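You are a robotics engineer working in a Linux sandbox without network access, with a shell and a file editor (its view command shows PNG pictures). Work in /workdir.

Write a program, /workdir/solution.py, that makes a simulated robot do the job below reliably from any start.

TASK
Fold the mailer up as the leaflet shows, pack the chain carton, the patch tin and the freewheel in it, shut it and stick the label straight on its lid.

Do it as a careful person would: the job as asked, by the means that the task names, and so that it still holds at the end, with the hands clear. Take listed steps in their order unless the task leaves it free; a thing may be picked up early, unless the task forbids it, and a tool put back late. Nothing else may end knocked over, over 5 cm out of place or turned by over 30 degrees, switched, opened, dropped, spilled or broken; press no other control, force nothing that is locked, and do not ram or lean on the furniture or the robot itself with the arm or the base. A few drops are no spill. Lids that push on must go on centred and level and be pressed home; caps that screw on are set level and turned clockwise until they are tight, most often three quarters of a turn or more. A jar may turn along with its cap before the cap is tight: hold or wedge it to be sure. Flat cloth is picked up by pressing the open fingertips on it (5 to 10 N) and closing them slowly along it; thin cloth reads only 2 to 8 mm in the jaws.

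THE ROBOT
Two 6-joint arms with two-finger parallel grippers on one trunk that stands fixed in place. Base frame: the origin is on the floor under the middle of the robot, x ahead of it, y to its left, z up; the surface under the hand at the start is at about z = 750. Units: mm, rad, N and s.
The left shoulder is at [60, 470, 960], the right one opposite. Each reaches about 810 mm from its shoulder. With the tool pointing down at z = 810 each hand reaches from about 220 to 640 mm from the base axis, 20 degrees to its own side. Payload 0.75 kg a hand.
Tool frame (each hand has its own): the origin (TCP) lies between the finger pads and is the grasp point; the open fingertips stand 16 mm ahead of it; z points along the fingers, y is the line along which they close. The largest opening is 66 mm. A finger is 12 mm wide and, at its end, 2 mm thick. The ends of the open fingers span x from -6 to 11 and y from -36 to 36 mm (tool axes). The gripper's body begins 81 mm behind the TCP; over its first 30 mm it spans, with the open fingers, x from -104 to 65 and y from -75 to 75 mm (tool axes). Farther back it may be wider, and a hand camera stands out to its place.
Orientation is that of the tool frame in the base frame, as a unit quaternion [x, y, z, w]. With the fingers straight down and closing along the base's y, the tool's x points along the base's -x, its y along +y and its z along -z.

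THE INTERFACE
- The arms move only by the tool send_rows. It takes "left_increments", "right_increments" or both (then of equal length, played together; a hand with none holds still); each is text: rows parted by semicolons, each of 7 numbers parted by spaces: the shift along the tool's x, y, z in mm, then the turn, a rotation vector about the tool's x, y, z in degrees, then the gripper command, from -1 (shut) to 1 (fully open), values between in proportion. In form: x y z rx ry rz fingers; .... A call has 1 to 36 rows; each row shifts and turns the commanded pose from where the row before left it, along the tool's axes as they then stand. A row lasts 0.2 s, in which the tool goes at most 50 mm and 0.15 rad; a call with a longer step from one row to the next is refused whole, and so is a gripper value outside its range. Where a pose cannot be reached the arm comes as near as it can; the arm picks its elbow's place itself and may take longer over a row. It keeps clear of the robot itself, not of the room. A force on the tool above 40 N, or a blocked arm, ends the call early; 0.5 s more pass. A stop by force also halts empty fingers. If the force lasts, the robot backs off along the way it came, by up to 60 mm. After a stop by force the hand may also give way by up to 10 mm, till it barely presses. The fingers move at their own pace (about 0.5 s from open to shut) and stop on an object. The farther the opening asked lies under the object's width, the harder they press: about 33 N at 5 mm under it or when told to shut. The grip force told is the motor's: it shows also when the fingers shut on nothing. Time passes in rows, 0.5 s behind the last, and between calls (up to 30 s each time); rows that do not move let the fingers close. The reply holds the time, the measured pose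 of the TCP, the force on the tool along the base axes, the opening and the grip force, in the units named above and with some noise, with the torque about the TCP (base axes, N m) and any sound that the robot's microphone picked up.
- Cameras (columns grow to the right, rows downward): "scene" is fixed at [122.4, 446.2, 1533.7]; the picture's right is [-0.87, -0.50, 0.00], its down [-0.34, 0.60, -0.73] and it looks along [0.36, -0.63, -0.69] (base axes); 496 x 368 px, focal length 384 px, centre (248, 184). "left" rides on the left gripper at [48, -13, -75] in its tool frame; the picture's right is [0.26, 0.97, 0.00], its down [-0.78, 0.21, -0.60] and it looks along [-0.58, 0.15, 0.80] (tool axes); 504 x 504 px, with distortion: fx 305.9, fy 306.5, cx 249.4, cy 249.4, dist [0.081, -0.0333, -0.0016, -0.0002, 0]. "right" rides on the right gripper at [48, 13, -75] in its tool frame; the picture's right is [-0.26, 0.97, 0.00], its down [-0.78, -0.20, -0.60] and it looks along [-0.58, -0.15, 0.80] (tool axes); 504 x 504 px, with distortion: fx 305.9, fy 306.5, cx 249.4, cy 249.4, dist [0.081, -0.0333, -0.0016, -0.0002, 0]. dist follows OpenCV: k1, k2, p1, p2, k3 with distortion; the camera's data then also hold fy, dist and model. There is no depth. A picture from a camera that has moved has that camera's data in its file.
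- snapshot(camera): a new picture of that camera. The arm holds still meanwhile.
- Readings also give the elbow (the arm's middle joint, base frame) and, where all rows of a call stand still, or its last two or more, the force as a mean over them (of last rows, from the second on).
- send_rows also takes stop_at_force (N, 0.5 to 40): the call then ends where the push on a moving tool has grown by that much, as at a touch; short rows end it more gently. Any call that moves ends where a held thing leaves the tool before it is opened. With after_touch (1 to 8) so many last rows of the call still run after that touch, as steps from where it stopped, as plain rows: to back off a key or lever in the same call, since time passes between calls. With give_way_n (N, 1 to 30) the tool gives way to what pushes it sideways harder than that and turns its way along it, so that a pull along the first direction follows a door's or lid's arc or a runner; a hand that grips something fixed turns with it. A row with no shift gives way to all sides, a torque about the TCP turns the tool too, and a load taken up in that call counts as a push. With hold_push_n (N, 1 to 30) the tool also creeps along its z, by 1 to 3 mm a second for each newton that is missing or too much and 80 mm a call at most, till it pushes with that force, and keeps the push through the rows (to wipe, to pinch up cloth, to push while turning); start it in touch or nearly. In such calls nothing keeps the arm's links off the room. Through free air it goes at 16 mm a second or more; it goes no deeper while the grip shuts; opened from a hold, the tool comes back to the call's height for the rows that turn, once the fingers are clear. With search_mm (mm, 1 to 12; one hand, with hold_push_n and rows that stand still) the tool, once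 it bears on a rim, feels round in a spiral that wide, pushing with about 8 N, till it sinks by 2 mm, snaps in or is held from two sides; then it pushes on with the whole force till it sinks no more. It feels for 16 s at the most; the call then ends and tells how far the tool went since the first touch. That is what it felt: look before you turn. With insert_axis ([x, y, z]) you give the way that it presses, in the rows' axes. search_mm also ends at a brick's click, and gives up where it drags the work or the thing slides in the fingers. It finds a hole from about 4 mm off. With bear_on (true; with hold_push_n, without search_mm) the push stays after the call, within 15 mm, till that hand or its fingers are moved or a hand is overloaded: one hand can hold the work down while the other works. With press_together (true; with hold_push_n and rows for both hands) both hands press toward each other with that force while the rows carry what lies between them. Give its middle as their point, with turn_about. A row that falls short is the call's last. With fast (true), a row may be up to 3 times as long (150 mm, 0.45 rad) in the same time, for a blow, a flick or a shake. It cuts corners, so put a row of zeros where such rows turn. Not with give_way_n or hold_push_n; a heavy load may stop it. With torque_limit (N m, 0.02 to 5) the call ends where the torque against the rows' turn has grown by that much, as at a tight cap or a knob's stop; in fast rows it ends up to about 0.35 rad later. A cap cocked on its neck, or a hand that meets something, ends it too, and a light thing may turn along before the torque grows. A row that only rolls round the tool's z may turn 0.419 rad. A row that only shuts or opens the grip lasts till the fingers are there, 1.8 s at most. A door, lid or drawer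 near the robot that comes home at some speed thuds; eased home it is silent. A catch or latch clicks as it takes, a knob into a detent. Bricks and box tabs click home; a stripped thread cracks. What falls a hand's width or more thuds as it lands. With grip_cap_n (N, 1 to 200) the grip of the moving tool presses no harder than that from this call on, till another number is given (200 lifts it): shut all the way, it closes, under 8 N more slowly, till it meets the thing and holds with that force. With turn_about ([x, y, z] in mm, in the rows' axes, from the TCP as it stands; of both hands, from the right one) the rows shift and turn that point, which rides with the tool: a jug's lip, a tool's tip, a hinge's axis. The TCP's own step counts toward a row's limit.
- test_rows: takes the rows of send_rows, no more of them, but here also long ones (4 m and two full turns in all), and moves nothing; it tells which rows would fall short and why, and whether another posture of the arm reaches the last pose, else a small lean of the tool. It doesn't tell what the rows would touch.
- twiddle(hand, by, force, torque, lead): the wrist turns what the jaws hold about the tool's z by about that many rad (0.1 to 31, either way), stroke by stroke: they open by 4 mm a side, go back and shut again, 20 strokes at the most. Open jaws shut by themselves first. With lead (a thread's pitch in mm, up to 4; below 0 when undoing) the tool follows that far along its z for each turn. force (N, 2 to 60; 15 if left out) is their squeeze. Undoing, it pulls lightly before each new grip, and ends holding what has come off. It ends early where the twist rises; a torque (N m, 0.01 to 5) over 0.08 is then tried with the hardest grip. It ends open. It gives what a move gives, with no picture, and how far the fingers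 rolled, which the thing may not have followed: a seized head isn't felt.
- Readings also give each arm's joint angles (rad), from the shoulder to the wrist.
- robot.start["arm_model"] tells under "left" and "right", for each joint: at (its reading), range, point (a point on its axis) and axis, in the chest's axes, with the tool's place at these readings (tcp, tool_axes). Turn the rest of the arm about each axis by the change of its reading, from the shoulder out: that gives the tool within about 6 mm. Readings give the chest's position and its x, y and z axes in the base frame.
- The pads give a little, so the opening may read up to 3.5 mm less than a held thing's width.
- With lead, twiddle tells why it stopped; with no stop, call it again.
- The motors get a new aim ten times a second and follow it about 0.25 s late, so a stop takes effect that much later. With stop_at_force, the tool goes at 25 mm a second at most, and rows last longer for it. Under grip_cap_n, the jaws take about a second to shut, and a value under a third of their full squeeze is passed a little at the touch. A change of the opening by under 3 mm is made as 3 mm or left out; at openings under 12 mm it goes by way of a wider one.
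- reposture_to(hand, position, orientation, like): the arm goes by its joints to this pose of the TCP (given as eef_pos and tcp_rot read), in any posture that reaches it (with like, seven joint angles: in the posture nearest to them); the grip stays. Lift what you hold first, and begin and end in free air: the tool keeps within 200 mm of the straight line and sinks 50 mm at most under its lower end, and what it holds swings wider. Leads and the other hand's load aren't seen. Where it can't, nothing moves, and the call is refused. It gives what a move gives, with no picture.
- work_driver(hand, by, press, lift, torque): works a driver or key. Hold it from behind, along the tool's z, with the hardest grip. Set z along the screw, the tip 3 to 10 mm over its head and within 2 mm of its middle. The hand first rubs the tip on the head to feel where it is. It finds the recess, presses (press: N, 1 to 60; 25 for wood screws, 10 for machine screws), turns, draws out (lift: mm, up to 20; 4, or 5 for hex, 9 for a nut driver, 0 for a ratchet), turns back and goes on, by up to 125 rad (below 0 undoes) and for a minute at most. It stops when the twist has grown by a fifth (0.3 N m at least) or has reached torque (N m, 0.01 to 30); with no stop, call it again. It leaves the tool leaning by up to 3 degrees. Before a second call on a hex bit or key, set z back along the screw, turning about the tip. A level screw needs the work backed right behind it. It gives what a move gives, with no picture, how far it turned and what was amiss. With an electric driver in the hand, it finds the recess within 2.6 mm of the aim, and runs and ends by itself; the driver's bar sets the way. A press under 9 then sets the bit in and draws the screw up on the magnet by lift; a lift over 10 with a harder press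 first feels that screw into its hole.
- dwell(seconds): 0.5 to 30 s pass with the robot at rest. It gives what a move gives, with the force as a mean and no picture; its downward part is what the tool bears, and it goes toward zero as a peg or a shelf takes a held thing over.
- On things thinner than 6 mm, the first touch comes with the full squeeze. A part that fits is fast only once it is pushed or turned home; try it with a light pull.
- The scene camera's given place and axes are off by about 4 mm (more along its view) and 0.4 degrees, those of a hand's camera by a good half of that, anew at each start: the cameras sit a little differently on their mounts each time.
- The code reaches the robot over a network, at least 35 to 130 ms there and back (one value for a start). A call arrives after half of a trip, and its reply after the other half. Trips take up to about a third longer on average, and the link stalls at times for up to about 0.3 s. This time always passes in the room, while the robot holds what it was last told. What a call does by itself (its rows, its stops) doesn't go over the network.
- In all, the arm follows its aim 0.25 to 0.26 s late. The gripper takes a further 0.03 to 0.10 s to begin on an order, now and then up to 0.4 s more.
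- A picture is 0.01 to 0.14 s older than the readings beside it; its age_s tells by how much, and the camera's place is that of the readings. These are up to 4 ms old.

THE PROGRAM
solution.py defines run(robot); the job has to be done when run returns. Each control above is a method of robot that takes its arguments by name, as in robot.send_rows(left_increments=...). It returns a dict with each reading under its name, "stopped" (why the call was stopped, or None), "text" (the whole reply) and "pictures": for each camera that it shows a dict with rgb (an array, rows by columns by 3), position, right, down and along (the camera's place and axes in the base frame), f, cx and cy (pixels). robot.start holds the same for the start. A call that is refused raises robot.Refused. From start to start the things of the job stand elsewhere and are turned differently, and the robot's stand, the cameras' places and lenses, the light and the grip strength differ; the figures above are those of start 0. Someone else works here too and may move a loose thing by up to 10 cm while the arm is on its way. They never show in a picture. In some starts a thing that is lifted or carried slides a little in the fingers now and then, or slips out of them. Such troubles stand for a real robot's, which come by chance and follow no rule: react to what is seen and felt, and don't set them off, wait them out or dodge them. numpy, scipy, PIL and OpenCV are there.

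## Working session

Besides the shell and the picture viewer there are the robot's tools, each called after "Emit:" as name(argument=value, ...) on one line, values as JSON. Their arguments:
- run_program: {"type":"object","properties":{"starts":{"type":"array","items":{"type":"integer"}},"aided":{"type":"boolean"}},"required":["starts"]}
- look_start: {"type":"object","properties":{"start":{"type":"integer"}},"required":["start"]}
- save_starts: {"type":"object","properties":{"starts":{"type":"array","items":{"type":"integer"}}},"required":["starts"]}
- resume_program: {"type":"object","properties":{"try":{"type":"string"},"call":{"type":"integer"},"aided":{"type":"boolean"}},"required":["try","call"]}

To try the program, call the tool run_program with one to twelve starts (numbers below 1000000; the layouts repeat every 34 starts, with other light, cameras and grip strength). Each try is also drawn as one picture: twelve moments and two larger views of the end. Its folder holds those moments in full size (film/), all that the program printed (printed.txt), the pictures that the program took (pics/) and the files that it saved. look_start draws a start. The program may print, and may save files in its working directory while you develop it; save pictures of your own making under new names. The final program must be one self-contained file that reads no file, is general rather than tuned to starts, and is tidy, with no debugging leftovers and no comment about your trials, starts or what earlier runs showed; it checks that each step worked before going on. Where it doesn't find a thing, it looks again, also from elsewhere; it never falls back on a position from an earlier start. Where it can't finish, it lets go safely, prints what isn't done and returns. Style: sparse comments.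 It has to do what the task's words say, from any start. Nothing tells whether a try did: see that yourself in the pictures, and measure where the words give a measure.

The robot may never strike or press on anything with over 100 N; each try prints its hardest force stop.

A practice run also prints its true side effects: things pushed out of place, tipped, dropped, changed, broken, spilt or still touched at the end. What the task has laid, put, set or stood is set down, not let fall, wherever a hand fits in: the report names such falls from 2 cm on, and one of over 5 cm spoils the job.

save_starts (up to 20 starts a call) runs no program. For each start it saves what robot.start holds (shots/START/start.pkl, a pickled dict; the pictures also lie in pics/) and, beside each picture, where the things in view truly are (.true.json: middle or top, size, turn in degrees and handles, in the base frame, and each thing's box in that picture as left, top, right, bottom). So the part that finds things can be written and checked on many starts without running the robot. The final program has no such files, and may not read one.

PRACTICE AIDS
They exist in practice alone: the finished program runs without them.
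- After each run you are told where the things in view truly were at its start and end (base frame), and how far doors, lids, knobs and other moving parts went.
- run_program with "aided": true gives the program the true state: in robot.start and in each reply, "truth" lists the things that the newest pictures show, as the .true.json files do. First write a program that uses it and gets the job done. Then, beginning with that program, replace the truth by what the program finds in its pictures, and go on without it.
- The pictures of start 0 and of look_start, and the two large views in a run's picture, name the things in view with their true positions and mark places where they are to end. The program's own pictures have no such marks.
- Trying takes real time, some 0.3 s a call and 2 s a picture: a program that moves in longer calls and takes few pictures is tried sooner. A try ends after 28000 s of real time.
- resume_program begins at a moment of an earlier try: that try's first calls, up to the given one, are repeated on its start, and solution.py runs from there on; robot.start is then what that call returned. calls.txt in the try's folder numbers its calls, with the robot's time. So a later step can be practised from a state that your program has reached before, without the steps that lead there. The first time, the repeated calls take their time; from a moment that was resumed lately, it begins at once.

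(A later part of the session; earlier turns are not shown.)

```bash
cd /workdir && cat src/a_core.py src/c_bot.py
```

```text
import re
from collections import namedtuple
from contextlib import suppress
from functools import cached_property
from itertools import product

import cv2
import numpy as np
from scipy.ndimage import gaussian_filter1d
from scipy.optimize import least_squares
from scipy.spatial.transform import Rotation as Rot

TABLE = 750.0
HANDS = ('left', 'right')
SIDE = {'left': -1, 'right': 1}
JOINTS = [0, 1, 3, 4, 5, 6]
EX, EY, EZ = np.eye(3)


class Failed(Exception):
    pass


def vec(*v):
    return np.array(v, float)


def unit(v):
    v = np.asarray(v, float)
    return v / np.linalg.norm(v)


def sind(deg):
    return np.sin(np.radians(deg))


def cosd(deg):
    return np.cos(np.radians(deg))


def expm(w):
    a = np.sqrt(w @ w)
    if a < 1e-12:
        return np.eye(3)
    x, y, z = w / a
    K = np.array([[0, -z, y], [z, 0, -x], [-y, x, 0]])
    return np.eye(3) + np.sin(a) * K + (1 - np.cos(a)) * K @ K


def logm(R):
    return Rot.from_matrix(R).as_rotvec()


def rot(axis, deg):
    return expm(unit(axis) * np.radians(deg))


def frame(z, y):
    z = unit(z)
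    y = unit(np.asarray(y, float) - z * np.dot(y, z))
    return np.column_stack([np.cross(y, z), y, z])


def cross(a, b):
    return a[..., [1, 2, 0]] * b[..., [2, 0, 1]] - a[..., [2, 0, 1]] * b[..., [1, 2, 0]]


DOWN = frame(-EZ, EY)
TIP = vec(4.7, 0, 16)
# The gripper's bulk behind its fingertips, as boxes in the tool's axes
BULK = np.array([((-25, -76, -117), (21, 76, -90)), ((-120, -23, -157), (-70, 23, -110)),
                 ((-80, -38, -215), (30, 38, -117)), ((20, -28, -112), (64, 28, -88))], float)
TRUNK_EDGE = np.array([(x, y, z) for x, z in ((178, 838), (178, 808), (148, 838)) for y in range(-600, 600, 12)], float)


def gap(p, R, points):
    """The least distance of points from the bulk of a hand at a pose."""
    local = ((points - p) @ R)[:, None]
    return np.linalg.norm(local - np.clip(local, BULK[:, 0], BULK[:, 1]), axis=2).min()


class Arm:
    """Kinematics of one arm. Poses are those of the point between the fingertips."""
    STIFFNESS = vec(150, 320, 330, 50, 115, 30) * 1000

    def __init__(self, name, start):
        self.name = name
        m = start['arm_model'][name]
        self.at = np.array(m['at'])[JOINTS]
        self.limits = np.array(m['range'])[JOINTS]
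        self.axes = np.array([unit(m['axis'][j]) for j in JOINTS])
        self.points = np.array(m['point'])[JOINTS] + vec(0, 0, round(start['chest position'][2]))
        self.tcp = np.array(m['tcp']) + vec(0, 0, round(start['chest position'][2]))
        self.tool = Rot.from_matrix(np.array(m['tool_axes']).T).as_matrix()
        self.offset = np.zeros(6)
        self.mount = np.zeros(6)
        self.read(start)
        self.opening = 66.0
        self.settle()

    def settle(self):
        """Take the measured pose as the commanded one."""
        self.cmd, self.push = self.raw, np.zeros(3)
        self.goal = self.q.copy()
        self.lag = np.zeros(6)

    def stall(self):
        """Take it that the command has stopped short where the arm is."""
        self.goal = self.q.copy()
        self.cmd = self.fk(self.q - self.lag)[:2]

    def fk(self, q):
        R, t = np.eye(3), np.zeros(3)
        axes, points = np.empty((6, 3)), np.empty((6, 3))
        for j in range(6):
            axes[j], points[j] = R @ self.axes[j], R @ self.points[j] + t
            Q = expm(axes[j] * (q[j] - self.at[j]))
            R, t = Q @ R, Q @ (t - points[j]) + points[j]
        p = R @ self.tcp + t
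        return p, R @ self.tool, cross(axes, p - points).T, axes.T

    def true(self, q):
        p, R, Jp, Jr = self.fk(q + self.offset)
        return p + R @ TIP, R, Jp + cross(Jr.T, R @ TIP).T, Jr

    def ik(self, p, R, q):
        q = q.copy()
        for _ in range(40):
            p0, R0, Jp, Jr = self.true(q)
            e = np.r_[p - p0, 200 * logm(R @ R0.T)]
            if np.abs(e).max() < .02:
                break
            J = np.vstack([Jp, 200 * Jr])
            d = np.linalg.solve(J.T @ J + np.eye(6), J.T @ e)
            q += d * min(1, .3 / np.abs(d).max())
        return q, np.abs(e).max()

    def posture(self, p, R):
        """Joint angles for a pose, with the elbow up and the wrist unflipped; None if out of reach."""
        for roll in (0, 2, -2):
            q, miss = self.ik(p, R, vec(np.arctan2(*(p - self.points[0])[1::-1]), .4, 1.3, 0, 1.2, roll))
            if q[4] < 0:
                q[3:] = q[3] + np.pi, -q[4], q[5] + np.pi
            q[3:] = (q[3:] + np.pi) % (2 * np.pi) - np.pi
            if miss < 1 and self.within(q):
                return q
        return None

    def within(self, q):
        return (q > self.limits[:, 0] + .03).all() and (q < self.limits[:, 1] - .03).all()

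    def read(self, reply):
        n = self.name
        self.raw = np.array(reply[n + '_eef_pos']), Rot.from_quat(reply[n + '_tcp_rot']).as_matrix()
        q = np.array(reply[n + '_joint angles'])[JOINTS]
        p, _, Jp, _ = self.fk(q)
        self.q = q + Jp.T @ np.linalg.solve(Jp @ Jp.T + 3e3 * np.eye(3), self.raw[0] - p)
        self.width = reply[n + '_gripper_width']
        self.force = np.array(reply[n + '_force'])

    @property
    def pose(self):
        return self.true(self.q)[:2]

    @property
    def aim(self):
        return self.true(self.goal)[:2]

    def friction(self, q):
        """How far the joints rest off their command after turning up and after turning down."""
        p, R = self.fk(q)[:2]
        reach = np.linalg.norm((p - 200 * R[:, 2] - self.points[1])[:2]) - 450
        return vec(-2.5, -11 + .028 * reach, -8, -2, 0, -3) / 1000, vec(2.5, 27 + .075 * reach, 7.5, 2, 7, 3) / 1000

    def trim(self, gain):
        """Put a miss in free air down to the command, so that the next row makes up for it."""
        p0, R0 = self.fk(self.goal)[:2]
        p1, R1 = self.fk(self.goal + gain * (self.q - self.goal))[:2]
        self.cmd = self.cmd[0] + p1 - p0, R1 @ R0.T @ self.cmd[1]

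    def row(self, q, opening, push):
        """One row towards joint angles q, leading each joint by its friction and by what it takes to push."""
        lo, hi = self.friction(q)
        self.lag = np.clip(self.lag - (q - self.goal) * (hi - lo) / .004, lo, hi)
        self.goal, self.opening, self.push = q, opening, push
        p1, R1 = self.fk(q - self.lag + push @ self.true(q)[2] / self.STIFFNESS)[:2]
        p0, R0 = self.cmd
        shift, turn = R0.T @ (p1 - p0), logm(R0.T @ R1)
        shift *= min(1, 49.5 / max(np.linalg.norm(shift), 1e-9))
        turn *= min(1, .148 / max(np.linalg.norm(turn), 1e-9))
        row = np.round(np.r_[shift, np.degrees(turn), opening / 33 - 1], 3)
        self.cmd = p0 + R0 @ row[:3], R0 @ expm(np.radians(row[3:6]))
        return ' '.join('%.3f' % x for x in row)


def camera_pose(pic):
    R = np.column_stack([pic['right'], pic['down'], pic['along']])
    return np.array(pic['position'], float), Rot.from_matrix(R).as_matrix()


def project(pic, X, pose):
    c = (np.asarray(X, float) - pose[0]) @ pose[1]
    z = np.maximum(c[..., 2], 1e-3)
    x, y = c[..., 0] / z, c[..., 1] / z
    if 'dist' in pic:
        k1, k2, p1, p2, k3 = pic['dist']
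        r2 = np.minimum(x * x + y * y, 2.0)
        k = 1 + k1 * r2 + k2 * r2 ** 2 + k3 * r2 ** 3
        x, y = x * k + 2 * p1 * x * y + p2 * (r2 + 2 * x * x), y * k + p1 * (r2 + 2 * y * y) + 2 * p2 * x * y
    return np.clip(np.stack([pic['f'] * x + pic['cx'], pic.get('fy', pic['f']) * y + pic['cy']], -1), -9999, 9999)


def sample(img, px):
    px = px.astype(np.float32)
    shape = px.shape[:-1]
    px = px.reshape(shape[0], -1, 2)
    return cv2.remap(img, px[..., 0], px[..., 1], cv2.INTER_LINEAR).reshape(shape + img.shape[2:])


def nudge(pose, x):
    return pose[0] + x[:3], expm(x[3:6]) @ pose[1]


FINGER = np.array([(x, y, -back) for back, xs, ys in ((0, (-5, 5), (0, 2)), (16, (-11, 10), (1, 8)), (78, (-34, 32), (6, 32)))
                   for x in xs for y in ys], float)
OPEN_FINGERS = np.vstack([(FINGER + 33 * EY) * [1, s, 1] for s in (-1, 1)])


class View:
    """A picture together with the readings at its time."""

    def __init__(self, pic, arm=None):
        self.pic, self.arm = pic, arm
        if arm:
            self.q, self.width = arm.q.copy(), arm.width
            p, R = camera_pose(pic)
            self.eye = arm.raw[1].T @ (p - arm.raw[0]) - TIP, arm.raw[1].T @ R

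    @property
    def pose(self):
        if not self.arm:
            return camera_pose(self.pic)
        p, R = self.arm.true(self.q)[:2]
        c, C = nudge(self.arm.eye, self.arm.mount)
        return p + R @ c, R @ C

    @cached_property
    def free(self):
        """Where the hand's own fingers don't hide the view."""
        mask = np.zeros(self.pic['rgb'].shape[:2], np.uint8)
        mask[2:-2, 2:-2] = 1
        for s in (-1, 1) if self.arm else ():
            px = project(self.pic, (FINGER + EY * self.width / 2) * [1, s, 1], self.eye)
            cv2.fillConvexPoly(mask, cv2.convexHull(px.astype(np.int32)), 0)
        return cv2.erode(mask, np.ones((9, 9), np.uint8), borderValue=1)

    @cached_property
    def logs(self):
        return np.log(cv2.GaussianBlur(self.pic['rgb'].astype(np.float32), (0, 0), .7) + 10)

    def flatten(self, image, points):
        """An image's values at a grid of points in the room; NaN where they aren't in view."""
        px = project(self.pic, points, self.pose)
        return np.where(sample(self.free, px) > 0, sample(image.astype(np.float32), px), np.nan)


class Bot:
    def __init__(self, robot):
        self.robot, self.reply, self.clicks, self.busy = robot, robot.start, 0, HANDS
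        self.arms = {h: Arm(h, robot.start) for h in HANDS}
        for h, arm in self.arms.items():
            arm.eye = View(robot.start['pictures'][h], arm).eye

    def update(self, reply):
        self.reply = reply
        self.clicks += ''.join(re.findall(r'heard:.*', reply.get('text', ''))).count('click')
        for arm in self.arms.values():
            arm.read(reply)

    def look(self, camera):
        return View(self.robot.snapshot(camera=camera)['pictures'][camera], self.arms.get(camera))

    def move(self, speed=25, turn=6.5, rest=0, options=None, **ways):
        """Play ways of (point, orientation, opening, push) for one hand or both; speed is in mm a row."""
        count = max(len(w) for w in ways.values())
        plans = {h: self.plan((*self.arms[h].aim, self.arms[h].opening, self.arms[h].push), way, count) for h, way in ways.items()}
        steps = np.max([self.steps(plan, speed, turn) for plan in plans.values()], 0)
        paths = {h: self.follow(self.arms[h], self.arms[h].goal, plan, steps) for h, plan in plans.items()}
        self.play({h: p + p[-1:] * rest for h, p in paths.items()}, options)

    def go(self, speed=40, turn=7.5, **ways):
        """A move that ends in free air."""
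        self.move(speed, turn, 1, **ways)
        for h in ways:
            self.arms[h].trim(.7)

    def swing(self, **goals):
        """Go by the joints to the given angles."""
        paths = {}
        for h, stops in goals.items():
            arm = self.arms[h]
            q0, paths[h] = arm.goal, []
            for q1 in map(np.array, stops):
                paths[h] += [(q, arm.opening, 0 * EZ) for q in self.by_joints(arm, q0, q1)]
                q0 = q1
        count = max(len(p) for p in paths.values()) + 1
        self.play({h: p + p[-1:] * (count - len(p)) for h, p in paths.items()})

    def hop(self, height, avoid=None, **goals):
        """Go to poses (point, orientation, opening) by way of a height over the table, or higher to pass over points."""
        paths = {}
        for h, (p, R, opening) in goals.items():
            arm = self.arms[h]
            for level in TABLE + np.arange(height, height + 151, 25):
                up, over = (np.r_[x[:2], max(x[2], level)] for x in (arm.aim[0], p))
                q = arm.posture(over, R)
                if q is None:
                    raise Failed('the %s hand cannot reach %s' % (h, np.round(over)))
                rise, across = self.line(arm, (arm.goal, arm.opening, arm.push), [(None, None, None, 0 * EZ), (up,)], 30), []
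                for x in self.by_joints(arm, rise[-1][0], q):
                    at, axes = arm.true(x)[:2]
                    across.append((arm.ik(at + EZ * max(min(up[2], over[2]) - at[2], 0), axes, x)[0], opening, 0 * EZ))
                if avoid is None or min(gap(*arm.true(x)[:2], avoid) for x, _, _ in across) > 12:
                    break
            paths[h] = rise + across + self.line(arm, across[-1], [(p,)], 25)
        count = max(len(p) for p in paths.values()) + 1
        self.play({h: p + p[-1:] * (count - len(p)) for h, p in paths.items()})
        for h in goals:
            self.arms[h].trim(.7)

    def line(self, arm, first, way, speed):
        plan = self.plan((*arm.true(first[0])[:2], *first[1:]), way, len(way))
        return self.follow(arm, first[0], plan, self.steps(plan, speed, 7.5))

    @staticmethod
    def plan(first, way, count):
        plan = [first]
        for i in range(count):
            given = (*way[i], None, None, None) if i < len(way) else (None,) * 4
            plan.append(tuple(old if new is None else new for old, new in zip(plan[-1], given)))
        return plan

    @staticmethod
    def steps(plan, speed, turn):
        return [max(1, int(np.ceil(max(np.linalg.norm(p1 - p0) / speed, np.degrees(np.linalg.norm(logm(R1 @ R0.T))) / turn,
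                                       np.linalg.norm(f1 - f0) / 3) - .05)))
                for (p0, R0, _, f0), (p1, R1, _, f1) in zip(plan, plan[1:])]

    @staticmethod
    def follow(arm, q, plan, steps):
        path = []
        for (p0, R0, w0, f0), (p1, R1, w1, f1), n in zip(plan, plan[1:], steps):
            turn = logm(R1 @ R0.T)
            for f in np.arange(1, n + 1) / n:
                q, miss = arm.ik(p0 + (p1 - p0) * f, expm(turn * f) @ R0, q)
                q[5] -= np.clip(q[5] - np.clip(q[5], *arm.limits[5] + [.04, -.04]), -.12, .12)
                if miss > 1 or not arm.within(q):
                    raise Failed('the %s hand cannot reach %s %s' % (arm.name, np.round(p0 + (p1 - p0) * f), np.round(q, 2)))
                path.append((q, w0 + (w1 - w0) * f, f0 + (f1 - f0) * f))
        return path

    @staticmethod
    def by_joints(arm, q0, q1):
        poses = [arm.fk(q0 + (q1 - q0) * f)[:2] for f in np.linspace(0, 1, 7)]
        n = int(6 * max(max(np.linalg.norm(b[0] - a[0]) / 45, np.linalg.norm(logm(b[1] @ a[1].T)) / .14)
                        for a, b in zip(poses, poses[1:]))) + 1
        return [q0 + (q1 - q0) * (i + 1) / n for i in range(n)]

    def play(self, paths, options=None):
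        """Send the rows. After a jolt on a hand that only holds, or a row that falls a little short, the rest still runs."""
        self.busy = list(paths)
        holding = {h: (arm.goal, arm.opening, arm.push) for h, arm in self.arms.items() if h not in paths}
        while any(paths.values()):
            rows = {h + '_increments': '; '.join(self.arms[h].row(*x) for x in p[:36]) for h, p in paths.items()}
            try:
                self.update(self.robot.send_rows(**rows, **(options or {})))
            except self.robot.Refused as refusal:
                for h in paths:
                    self.arms[h].stall()
                raise Failed(refusal)
            why, done = self.reply['stopped'], 36
            short = re.search(r'out of reach.*?row (\d+).*?short by ([\d.]+)', self.reply.get('text', ''))
            if why:
                for h in paths if 'left the tool' in why else HANDS:
                    self.arms[h].settle()
                jolted = [h for h in holding if '(%s hand): the force' % h in why]
                if not jolted and 'left the tool' not in why:
                    raise Failed(why)
                done = int(re.search(r'row (\d+)', why).group(1)) - len(jolted)
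                paths = {**paths, **{h: [holding.pop(h)] * max(map(len, paths.values())) for h in jolted}}
            elif short:
                for h in paths:
                    self.arms[h].stall()
                if float(short.group(2)) > 6:
                    raise Failed('a hand is stopped short of its aim')
                done = int(short.group(1))
            paths = {h: p[done:] for h, p in paths.items()}

    def aim_camera(self, hand, target, along, distance, heading):
        """The hand's pose from which its camera looks along a direction at a target."""
        c, C = self.arms[hand].eye
        R = frame(along, heading) @ C.T
        return target - unit(along) * distance - R @ c, R


def calibrate(shots, place):
    """Fit the arms' reading errors and the blank's place to camera poses (view, pose, weight) in the blank's frame."""
    arms = list({view.arm for view, _, _ in shots})
    spread = np.r_[.025, .012, .012, .07, .04, .07, [2.0] * 3, [.004] * 3]
    floor = np.diag(vec(.4, .4, .4, .0012, .0012, .0012) ** 2)
    whiten = [np.linalg.cholesky(np.linalg.inv(np.linalg.inv(w) + floor)).T for _, _, w in shots]

    def residuals(x):
        at = Place(*(place.xyt + x[:3] * [1, 1, .005]))
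        for i, arm in enumerate(arms):
            arm.offset, arm.mount = (x[3 + 12 * i:15 + 12 * i] * spread).reshape(2, 6)
        out = [x[3:]]
        for arm in arms:
            q = next(view.q for view, _, _ in shots if view.arm is arm)
            out.append((arm.fk(q + arm.offset)[0] - arm.fk(q)[0]) / 6)
        for (view, (c, C), _), W in zip(shots, whiten):
            p, R = view.pose
            out.append(W @ np.r_[at.local(p) - c, logm(at.R.T @ R @ C.T)])
        return np.concatenate(out)

    fit = least_squares(residuals, np.zeros(3 + 12 * len(arms)), loss='soft_l1', f_scale=2.5)
    return Place(*(place.xyt + fit.x[:3] * [1, 1, .005])), residuals(fit.x)[15 * len(arms):].reshape(-1, 6)


def measure_blank(view, guess, reach, turn):
    """(view, camera pose in the blank's frame, weight) and the blank's rough place, or None if it isn't seen."""
    pose, home, best = view.pose, Place(0, 0, 0), None
    for place in search_blank(view.pic, pose, guess, reach, turn, 3):
        (c, C), weight, count, share = fit_camera(view.pic, (home(place.local(pose[0])), place.R.T @ pose[1]), home)
        if count > 70 and share > .55 and (not best or count > best[0]):
            best = count, (view, (home.local(c), C), weight), place
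            if share > .75:
                break
    return best and best[1:]


def locate(shot):
    """The blank's place from one camera pose in its frame."""
    view, (c, C), _ = shot
    p, R = view.pose
    yaw = logm(R @ C.T)[2]
    return Place(*(p - expm(EZ * yaw) @ c)[:2], yaw)
```

```bash
cd /workdir && cat src/d_box.py src/e_eye.py src/j_job.py
```

```text
def mailer_panels():
    """name: (parent, point on the crease, direction away from the crease, outline in the flat blank)"""
    def both(half):
        return half + [(-u, v) for u, v in half[::-1]]

    panels = {
        'base': (None, (0, 0), (0, 1), both([(93.3, -56.5), (93.3, 56.5)])),
        'front': ('base', (0, -56.5), (0, -1), both([(4, -109.6), (9, -114), (10.5, -119.3), (90.3, -119.3), (90.3, -56.5)])),
        'back': ('base', (0, 56.5), (0, 1), both([(90.3, 56.5), (90.3, 119.4)])),
        'lid': ('back', (0, 119.4), (0, 1), both([(82.3, 119.4), (82.3, 229.1)])),
        'flap': ('lid', (0, 229.1), (0, 1), both([(77.5, 229.1), (77.5, 255), (76.5, 273), (70.5, 281.5), (60, 287.3)]))}
    ear = [(90, 60), (139.5, 60), (142.5, 63), (142.5, 102), (118.5, 116), (90, 118)]
    sides = {
        'front ear': ('front', 90, [(u, -v) for u, v in ear]),
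        'back ear': ('back', 90, ear),
        'outer': ('base', 93.3, [(93.3, -58), (156.3, -58), (156.3, 58), (93.3, 58)]),
        'top': ('outer', 156.3, [(156.3, -54), (163.1, -53.5), (163.1, 53.5), (156.3, 54)]),
        'inner': ('top', 163.1, [(163.1, -53.5), (224.3, -50.5), (224.3, 50.5), (163.1, 53.5)]),
        'wing': ('lid', 82, [(82, 121.5), (93, 123.5), (104, 129), (115, 139), (136.3, 169.5), (136.3, 204.3), (82, 223)])}
    for h, s in SIDE.items():
        for name, (parent, crease, outline) in sides.items():
            parent = h + ' ' + parent if parent in sides else parent
            panels[h + ' ' + name] = parent, (crease * s, 0), (s, 0), [(u * s, v) for u, v in outline]
    return {name: (parent, vec(*at, CARD / 2), vec(*away, 0), np.array(outline, float))
            for name, (parent, at, away, outline) in panels.items()}


PANELS = mailer_panels()


def panel_frames(place, folds):
    """For each panel (t, R), so that t + R @ p is where the point p of the flat blank lies. Folds are in degrees."""
    frames = {None: (place.origin, place.R)}
    for name, (parent, at, away, _) in PANELS.items():
        t, R = frames[parent]
        Q = R @ rot(np.cross(away, EZ), folds.get(name, 0))
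        frames[name] = t + R @ at - Q @ at, Q
    return frames


def panel_edges():
    """Points along every panel's outline, with their directions; creases count for the panel nearer the base."""
    points, names = [], []
    for name, (parent, at, away, outline) in PANELS.items():
        for a, b in zip(outline, np.roll(outline, -1, 0)):
            length = np.linalg.norm(b - a)
            if length > 9 and not (parent and np.abs(np.array([a, b]) @ away[:2] - at @ away).max() < .1):
                count = int(length / 6)
                points += [(*(a + (b - a) * (i + .5) / count), CARD / 2, *(b - a) / length, 0) for i in range(count)]
                names += [name] * count
    return np.array(points).reshape(-1, 2, 3), np.array(names)


EDGES, EDGE_PANELS = panel_edges()
PANEL_MAP = np.full((620, 620), -1, np.int32)
for number, (*_, corners) in enumerate(PANELS.values()):
    cv2.fillPoly(PANEL_MAP, [np.round(corners + 310).astype(np.int32)], number)


def carried_by(name):
    """A panel and all that hangs on it."""
    return [name] + [n for child, (parent, *_) in PANELS.items() if parent == name for n in carried_by(child)]


def outline_points(place, folds):
    return np.vstack([t + EDGES[EDGE_PANELS == name, 0] @ R.T for name, (t, R) in panel_frames(place, folds).items() if name])


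def visible_edges(eye, place, folds, names):
    """The points and directions of these panels' edges, and which of them no other panel hides."""
    frames = panel_frames(place, folds)
    points, along = [], []
    for name in names:
        t, R = frames[name]
        edges = EDGES[EDGE_PANELS == name]
        points.append(t + edges[:, 0] @ R.T + R[:, 2] * np.sign((eye - t) @ R[:, 2]) * CARD / 2)
        along.append(edges[:, 1] @ R.T)
    points = np.vstack(points)
    open_to_view = np.ones(len(points), bool)
    for number, name in enumerate(PANELS):
        t, R = frames[name]
        a, b = (points - t) @ R, (eye - t) @ R
        share = (CARD / 2 - a[:, 2]) / (b[2] - a[:, 2] + 1e-9)
        i, j = np.clip(np.round(a + share[:, None] * (b - a))[:, :2].T + 310, 0, 619).astype(int)
        open_to_view &= (PANEL_MAP[j, i] != number) | (share * np.linalg.norm(b - a, axis=1) < 3) | (share > 1)
    return points, np.vstack(along), open_to_view


def grid(xs, ys):
    return np.stack(np.meshgrid(xs, ys), -1).astype(float)


def round_rectangle(length, width, *offsets):
    """Pairs of points along a rectangle, each offset outwards from it."""
    pairs = []
    for n, half in ((vec(1, 0), (length / 2, width / 2)), (vec(0, 1), (width / 2, length / 2))):
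        for t in np.linspace(5 - half[1], half[1] - 5, int(half[1] / 3)):
            pairs += [[s * (n * (half[0] + d) + n[::-1] * t) for d in pair] for s in (-1, 1) for pair in offsets]
    return np.array(pairs)


def round_circle(*radii):
    return np.array([[r * vec(cosd(a), sind(a)) for r in pair] for a in range(0, 360, 10) for pair in radii])


def coloured(channel, least):
    def mask(logs):
        found = (logs[..., channel] - logs[..., 0] > least) & (logs.argmax(2) == channel)
        return cv2.morphologyEx(found.astype(np.uint8), cv2.MORPH_CLOSE, np.ones((11, 11), np.uint8))
    return mask


def brass(logs):
    return 2 * logs[..., 0] - logs[..., 2]


def white(logs):
    return 2.5 * logs[..., 2]


def bright(logs):
    return 2 * logs[..., 0]


def red(logs):
    return logs[..., 0]


# name: turns to try, then for finding and for fitting: what stands out, and pairs of points where it does and doesn't
PATTERNS = {
    'chain carton': (range(0, 180, 10), coloured(2, .45), round_rectangle(100, 52, (-7, 14)), red, round_rectangle(94, 45, (0, -3), (0, 3))),
    'patch tin': (range(0, 180, 10), coloured(1, .3), round_rectangle(70, 40, (-6, 14)), red, round_rectangle(63, 34, (0, -3), (0, 3))),
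    'freewheel': ([0], brass, round_circle((21, 28.5), (21, 27)), brass, round_circle((23, 26.5), (19.5, 16))),
    'label': (range(-80, 91, 10), white, round_rectangle(85, 60, (-4, 6)), bright, round_rectangle(85, 60, (-1.5, 1.5)))}


def match(view, image, pairs, plane, reach, turns, step):
    """How well a pattern fits at best in a plane (origin, axes), and its own origin and axes there."""
    k, m = int(reach / step), int(np.linalg.norm(pairs, axis=2).max() / step) + 1
    axis, size, (origin, R) = np.arange(-k - m, k + m + 1) * step, 2 * k + 1, plane
    flat = view.flatten(image, origin + grid(axis, axis) @ R[:, :2].T)
    best = -np.inf, None
    for turn in turns:
        score = np.zeros((size, size), np.float32)
        for (i, j), (a, b) in np.round(pairs @ rot(EZ, turn)[:2, :2].T / step).astype(int) + m:
            score += np.nan_to_num(np.clip(flat[j:j + size, i:i + size] - flat[b:b + size, a:a + size], -1, 1))
        j, i = np.unravel_index(cv2.GaussianBlur(score, (0, 0), 1).argmax(), score.shape)
        if score[j, i] / len(pairs) > best[0]:
            best = score[j, i] / len(pairs), (origin + R @ vec(i - k, j - k, 0) * step, R @ rot(EZ, turn))
    return best


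def find_in_plane(view, name, plane, reach):
    turns, coarse, outline, fine, lines = PATTERNS[name]
    score, plane = match(view, coarse(view.logs), outline, plane, reach, turns, 3)
    if score < .4:
        return 0, plane
    fit, plane = match(view, fine(view.logs), lines, plane, 10, np.arange(-12, 13) if turns[1:] else [0], .7)
    return score + fit, plane


def find_pattern(view, name, z, around, reach):
    """How well a thing whose top is at height z shows in a view, and its place."""
    score, (origin, R) = find_in_plane(view, name, (around((0, 0, z)), around.R), reach)
    return score, Place(*origin[:2], np.arctan2(R[1, 0], R[0, 0]))


def table_colours(views, xs, ys):
    """Warmth and brightness of a grid on the table in each view, measured from those of the wood."""
    points, colours = Place(0, 0, 0).flat(grid(xs, ys), 0), []
    for view in views:
        warmth, blue = (view.flatten(x, points) for x in (view.logs[..., 0] - view.logs[..., 2], view.logs[..., 2]))
        seen = ~np.isnan(blue) & (xs < 600)
        if seen.sum() > 200:
            wood = seen & (warmth > np.percentile(warmth[seen], 80) - .15)
            colours.append((warmth - np.median(warmth[wood]), blue - np.median(blue[wood])))
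    return np.array(colours).swapaxes(0, 1)


def table_end(views, xs, ys):
    """The first of the rows of a grid from which on there is no wood."""
    warmth, blue = table_colours(views, xs, ys)
    wood, seen = ((np.abs(warmth) < .17) & (blue > -.4)).any(0).sum(1), (~np.isnan(blue)).any(0).sum(1)
    beyond = np.convolve(wood < .25 * seen + 1, np.ones(3))[2:] == 3
    return np.append(ys[beyond], ys[-1])[0]


def room_behind(views, things):
    """How far back the table is free of the white leaflet behind the working spot."""
    xs, ys = np.arange(280, 720, 3), np.arange(-105, 280, 3)
    warmth, blue = table_colours(views, xs, ys)
    paper = ((warmth < -.3) & (blue > .5)).any(0) & (ys < 85)[:, None] & (xs > 600)
    for thing in things:
        paper &= np.linalg.norm(grid(xs, ys) - thing.origin[:2], axis=2) > 75
    paper = cv2.morphologyEx(paper.astype(np.uint8), cv2.MORPH_OPEN, np.ones((9, 3), np.uint8))
    return np.append(xs[paper.any(0)], xs[-1])[0]


FOLD_RANGES = {'front': (0, 104), 'back': (0, 100), 'lid': (-51, 94), 'flap': (-15, 121), 'ear': (-45, 130),
               'outer': (0, 91), 'top': (0, 100), 'inner': (0, 100), 'wing': (-15, 130)}


class Edges:
    """Scores how well an outline in the room lies on the edges in a view."""

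    def __init__(self, view, blur=1.0):
        self.pic, self.pose = view.pic, view.pose
        blue, warmth = view.logs[..., 2], view.logs[..., 0] - view.logs[..., 2]
        hand = ((warmth < .2) & (blue < np.log(105))).astype(np.uint8)
        hand = cv2.dilate(cv2.morphologyEx(hand, cv2.MORPH_OPEN, np.ones((7, 7), np.uint8)), np.ones((7, 7), np.uint8))
        self.usable = (view.free * (1 - hand)).astype(np.float32)
        self.slopes = np.dstack([g for x in (blue, 1.5 * warmth) for g in np.gradient(cv2.GaussianBlur(x, (0, 0), blur))]) * blur ** .7

    def score(self, points, along):
        """For arrays (candidate, point, xyz), the score of each point."""
        px = project(self.pic, points, self.pose)
        t = project(self.pic, points + along, self.pose) - px
        t /= np.linalg.norm(t, axis=-1, keepdims=True) + 1e-9
        g = sample(self.slopes, px)
        across = np.hypot(g[..., 0] * t[..., 0] - g[..., 1] * t[..., 1], g[..., 2] * t[..., 0] - g[..., 3] * t[..., 1])
        lengthwise = np.hypot(g[..., 0] * t[..., 1] + g[..., 1] * t[..., 0], g[..., 2] * t[..., 1] + g[..., 3] * t[..., 0])
        return (across / (across + 2 * lengthwise + .03) - .25) * sample(self.usable, px)


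def fit_place(edges, place, folds, names, reach, turn, step):
    """The mailer's best place within a reach and a turn of the given one, and the mean score of the edges in view."""
    k = int(reach / step)
    shifts = np.c_[grid(*[np.arange(-k, k + 1) * step] * 2).reshape(-1, 2), np.zeros((2 * k + 1) ** 2)]
    outlines = []
    for e in edges:
        points, along, seen = visible_edges(e.pose[0], place, folds, names)
        outlines.append((e, points[seen] - place.origin, along[seen]))
    best = -np.inf, place, 0
    for a in np.arange(-int(turn / step * 2), int(turn / step * 2) + 1) * step / 2:
        R = rot(EZ, a).T
        scores = np.hstack([e.score(place.origin + shifts[:, None] + points @ R, along @ R) for e, points, along in outlines])
        i = scores.sum(1).argmax()
        if scores[i].sum() > best[0]:
            best = scores[i].sum(), Place(*(place.xyt + [*shifts[i, :2], np.radians(a)])), scores[i].sum() / ((scores[i] != 0).sum() + 10)
    return best[1:]


def outline_score(edges, place, folds):
    """How much of the mailer's outline shows in the views; lines that fall together in a picture count once."""
    total = 0
    for e in edges:
        points, along, seen = visible_edges(e.pose[0], place, folds, PANELS)
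        points, along = np.vstack([(points + along * d)[seen] for d in (-2, 0, 2)]), np.vstack([along[seen]] * 3)
        _, cell, count = np.unique(project(e.pic, points, e.pose) // 3 @ [1, 20000], return_inverse=True, return_counts=True)
        total += (e.score(points[None], along)[0] / count[cell]).sum()
    return total


def track(views, place, folds, loose, reach):
    """Fit the mailer's place and its loose folds, starting from what is expected; also gives how well the whole fits."""
    coarse, rough, fine = ([Edges(view, blur) for view in views] for blur in (4, 2, 1))
    firm = [name for name in PANELS if not any(name in carried_by(other) for other in loose)]
    if reach > 12:
        place = fit_place(coarse, place, folds, firm, reach, 30, 6)[0]
    place = fit_place(rough, place, folds, firm, 12, 6, 3)[0]
    place = fit_place(fine, place, folds, firm, 3, 1.5, 1)[0]
    found = dict(folds)
    for edges in (rough, rough, fine):
        for name in filter(loose.__contains__, PANELS):
            angles = found[name] + np.arange(-3, 4) if edges is fine else np.arange(*FOLD_RANGES[name.split()[-1]], 3)
            found[name] = max(angles, key=lambda a: outline_score(edges, place, {**found, name: a}) - min(abs(a - folds[name]) / 5, 4))
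    place, score = fit_place(fine, place, found, PANELS, 2, 1, .5)
    return place, found, score


class Job(Labeller):
    def __init__(self, robot):
        super().__init__(robot)
        self.spot, self.ready = None, False

    def gauge(self, views, guess, reach, turn):
        """Measure the flat blank from several postures, and with it how the arms' readings are off."""
        shots, place = [], None
        for h, postures in views.items():
            for q in postures:
                self.swing(**{h: [q]})
                found = measure_blank(self.look(h), *((place, 75, 14) if place else (guess, reach, turn)))
                if found:
                    shots.append(found[0])
                    place = place or found[1]
            self.swing(**{h: [PARK]})
        if min(sum(view.arm is arm for view, _, _ in shots) for arm in self.arms.values()) < 2:
            raise Failed('the flat mailer is not to be seen')
        self.box, self.misfit = calibrate(shots, place)
        for arm in self.arms.values():
            arm.settle()

    def find_blank(self, guess):
        for q in FIRST_VIEWS['right'][1::-1] + FIRST_VIEWS['right'][2:]:
            self.swing(right=[q])
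            found = measure_blank(self.look('right'), guess, 120, 30)
            if found:
                self.box = locate(found[0])
                return
        raise Failed('the flat mailer is not to be seen')

    def slide_blank(self, spot):
        """Slide the flat blank to a spot with a fingertip of each hand."""
        left = min(vec((-120, 85, 4), (-190, 0, 4), (-120, -85, 4)),
                   key=lambda p: self.from_shoulder(-1, self.box(p)) + 3 * max(290 - self.box(p)[0], 0) - p[1] / 2)
        miss = spot.xyt - self.box.xyt
        miss[:2] += 4 * unit(miss[:2])
        places = [Place(*(self.box.xyt + miss * f)) for f in np.linspace(0, 1, 6)]
        ways = {HAND[s]: [(at(p), self.leaning(s, at(p))) for at in places] for s, p in ((-1, left), (1, (115, 85, 4)))}
        self.hop(110, **{h: (way[0][0] + 20 * EZ, way[0][1], 0) for h, way in ways.items()})
        self.move(10, **{h: [way[0], (None, None, None, -7 * EZ)] for h, way in ways.items()})
        self.move(10, 3, 1, **{h: way[1:] for h, way in ways.items()})
        self.go(25, **{h: [(None, None, None, 0 * EZ), (way[-1][0] + 60 * EZ,), (way[-1][0] + 90 * EZ, None, 66)] for h, way in ways.items()})

    def lay_out(self):
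        """Clear the table and draw the flat blank to the spot that both hands reach."""
        self.swing(left=[PARK], right=[PARK])
        if not self.box:
            self.gauge(dict(reversed(FIRST_VIEWS.items())), Place(340, -150, -np.pi / 2), 160, 50)
        else:
            self.find_blank(self.box)
        feeder = self.find_label().flat(grid(np.linspace(-30, 100, 8), (-60, 60)).reshape(-1, 2))
        self.swing(right=[PARK])
        views = self.survey()
        back, self.left_edge = room_behind(views, self.items.values()), table_end(views, np.arange(280, 600, 3), np.arange(200, 440, 3))
        x = min(back - 298, 348)
        y = (feeder[:, 1] + np.interp(feeder[:, 0] - x, (25, 90, 130), (335, 275, 200))).max()
        self.spot = Place(x, np.clip(y, -25, 10), -np.pi / 2)
        self.note('room %d %d %d spot %s' % (back, self.left_edge, self.wall, self.spot.origin))
        for attempt in range(6):
            self.clear_table(self.spot)
            self.swing(left=[PARK], right=[PARK])
            miss = self.spot.xyt - self.box.xyt
            if -5 < miss[0] < 6 and abs(miss[1]) < 9 and abs(miss[2]) < np.radians(2.5):
                return self.gauge({h: CLOSE_VIEWS + (STAND_BY,) for h in HANDS}, self.box, 60, 12)
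            self.slide_blank(self.spot)
            self.swing(left=[PARK], right=[PARK])
            self.find_blank(self.spot)
            self.note('drawn')
        raise Failed('the flat mailer does not slide into place')

    def centre(self):
        """Slide the mailer back to its spot if it has wandered: by its rolled wall, or under a fingertip of each hand."""
        for attempt in range(3):
            miss, shut = self.box.xyt - self.spot.xyt, self.folds['lid'] > 72
            near = max(-10, 322 - self.spot.xyt[0]) < miss[0] < 13 and abs(miss[1]) < 20 and abs(miss[2]) < np.radians(6)
            if near or self.label_pinch or self.label_laid or 12 < self.folds['lid'] and not shut:
                return
            self.back_off()
            sides = (1,) if self.rolled[1] and not shut else (-1, 1)
            for s in sides:
                if shut:
                    self.hold(s, 70, -5, (35, 5, -130), LID + 2, 8)
                elif self.rolled[1]:
                    self.hold_side(s, push=0)
                else:
                    self.hold(s, *(45, 4, (15, -15, 177)) if self.folds[HAND[s] + ' outer'] > 10 else (125, 0, (25, 0, -130)), push=8)
            places = [Place(*xyt) for xyt in np.linspace(self.box.xyt, self.spot.xyt, 6)[1:]]
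            grips = {HAND[s]: self.arms[HAND[s]].aim for s in sides}
            self.move(10, 3, 1, **{h: [(at(self.box.local(p)), at.R @ self.box.R.T @ R) for at in places] for h, (p, R) in grips.items()})
            self.box = self.spot
            self.back_off()
            self.sense(1, -1)
            self.note('centred')

    def back_off(self):
        """Let go and draw the hands back along their fingers, the one that holds the mailer down last."""
        self.put_back()
        for h in sorted(HANDS, key=lambda h: h not in self.busy):
            arm, springy = self.arms[h], self.squeezed[SIDE[h]] and not self.rolled[SIDE[h]]
            arm.opening = 0 if h == 'right' and self.label_pinch else 66 if springy else min(arm.width + 18, 66)
            step = -15 if arm.pose[0][2] < TABLE + 230 else 0
            rows = '; '.join('0 0 %d 0 0 0 %.3f' % (z, arm.opening / 33 - 1) for z in [0] * 3 + [step] * (4 + springy) + [0])
            for attempt in range(3):
                self.update(self.robot.send_rows(**{h + '_increments': rows}, grip_cap_n=200))
                if not self.reply['stopped']:
                    break
            arm.settle()
        self.stand_by(*[-1] if self.label_pinch else [1, -1])

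    def work(self, step, *args, loose=(), tries=4):
        """Do a step. After a mishap let go, look at what has become of things, and go on from there."""
        for attempt in range(tries):
            try:
                if attempt:
                    self.back_off()
                    self.look_again(loose, attempt)
                if self.ready:
                    self.centre()
                return step(*args)
            except Failed as trouble:
                self.note('!! %s %s: %s' % (step.__name__, args, trouble))
                if attempt == tries - 1:
                    raise

    def look_again(self, loose, attempt):
        self.items = {}
        if self.ready:
            self.sense(*[-1] if self.label_pinch else [1, -1], loose=loose)
        if self.rolled[-1] and self.folds['lid'] < -12 and len(self.packed) < len(ITEMS):
            self.look_inside()
        elif self.ready and not self.rolled[-1] and attempt > 1:
            self.clear_table(self.spot)

    def fold(self):
        self.work(self.lay_out, tries=6)
        self.ready = True
        for s in (1, -1):
            self.work(self.fold_back_ear, s, loose=[HAND[s] + ' back ear'])
        front = ['front', 'left front ear', 'right front ear']
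        self.work(self.raise_front, loose=front)
        self.work(self.overfold_front, loose=front)
        for s in (-1, 1):
            self.work(self.fold_front_ear, s, loose=front)
        for s, roll in ((1, self.roll_right_side), (-1, self.roll_left_side)):
            self.work(self.lift_side, s, loose=[HAND[s] + ' outer'])
            self.clicks = 0
            self.work(roll, loose=[HAND[s] + ' outer'] + ['back', 'left back ear'] * (s == 1))

    def fill(self):
        self.spot = Place(350, *self.spot.xyt[1:])
        self.work(self.bend_lid_back)
        self.items = {}
        for name in ITEMS:
            self.work(self.pack, name, tries=7)

    def close(self):
        self.work(self.shut, loose=['left wing', 'right wing'])

    def label(self):
        self.spot = Place(372, *self.spot.xyt[1:])
        self.work(self.stick_label)
        self.inspect_label()

    def give_up(self):
        with suppress(Exception):
            if self.label_pinch:
                self.return_label()
        self.label_pinch = None
        with suppress(Exception):
            self.put_back()
        with suppress(Exception):
            self.back_off()


def run(robot):
    job = Job(robot)
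    stages = {'folded': job.fold, 'packed': job.fill, 'shut': job.close, 'labelled': job.label}
    for name, stage in list(stages.items()):
        try:
            stage()
        except Exception as trouble:
            job.give_up()
            print('Stopped, as %s. Not done: the mailer is not %s.' % (trouble, ', not '.join(stages)))
            return
        del stages[name]
    print('The mailer is folded, packed, shut and labelled.')
```

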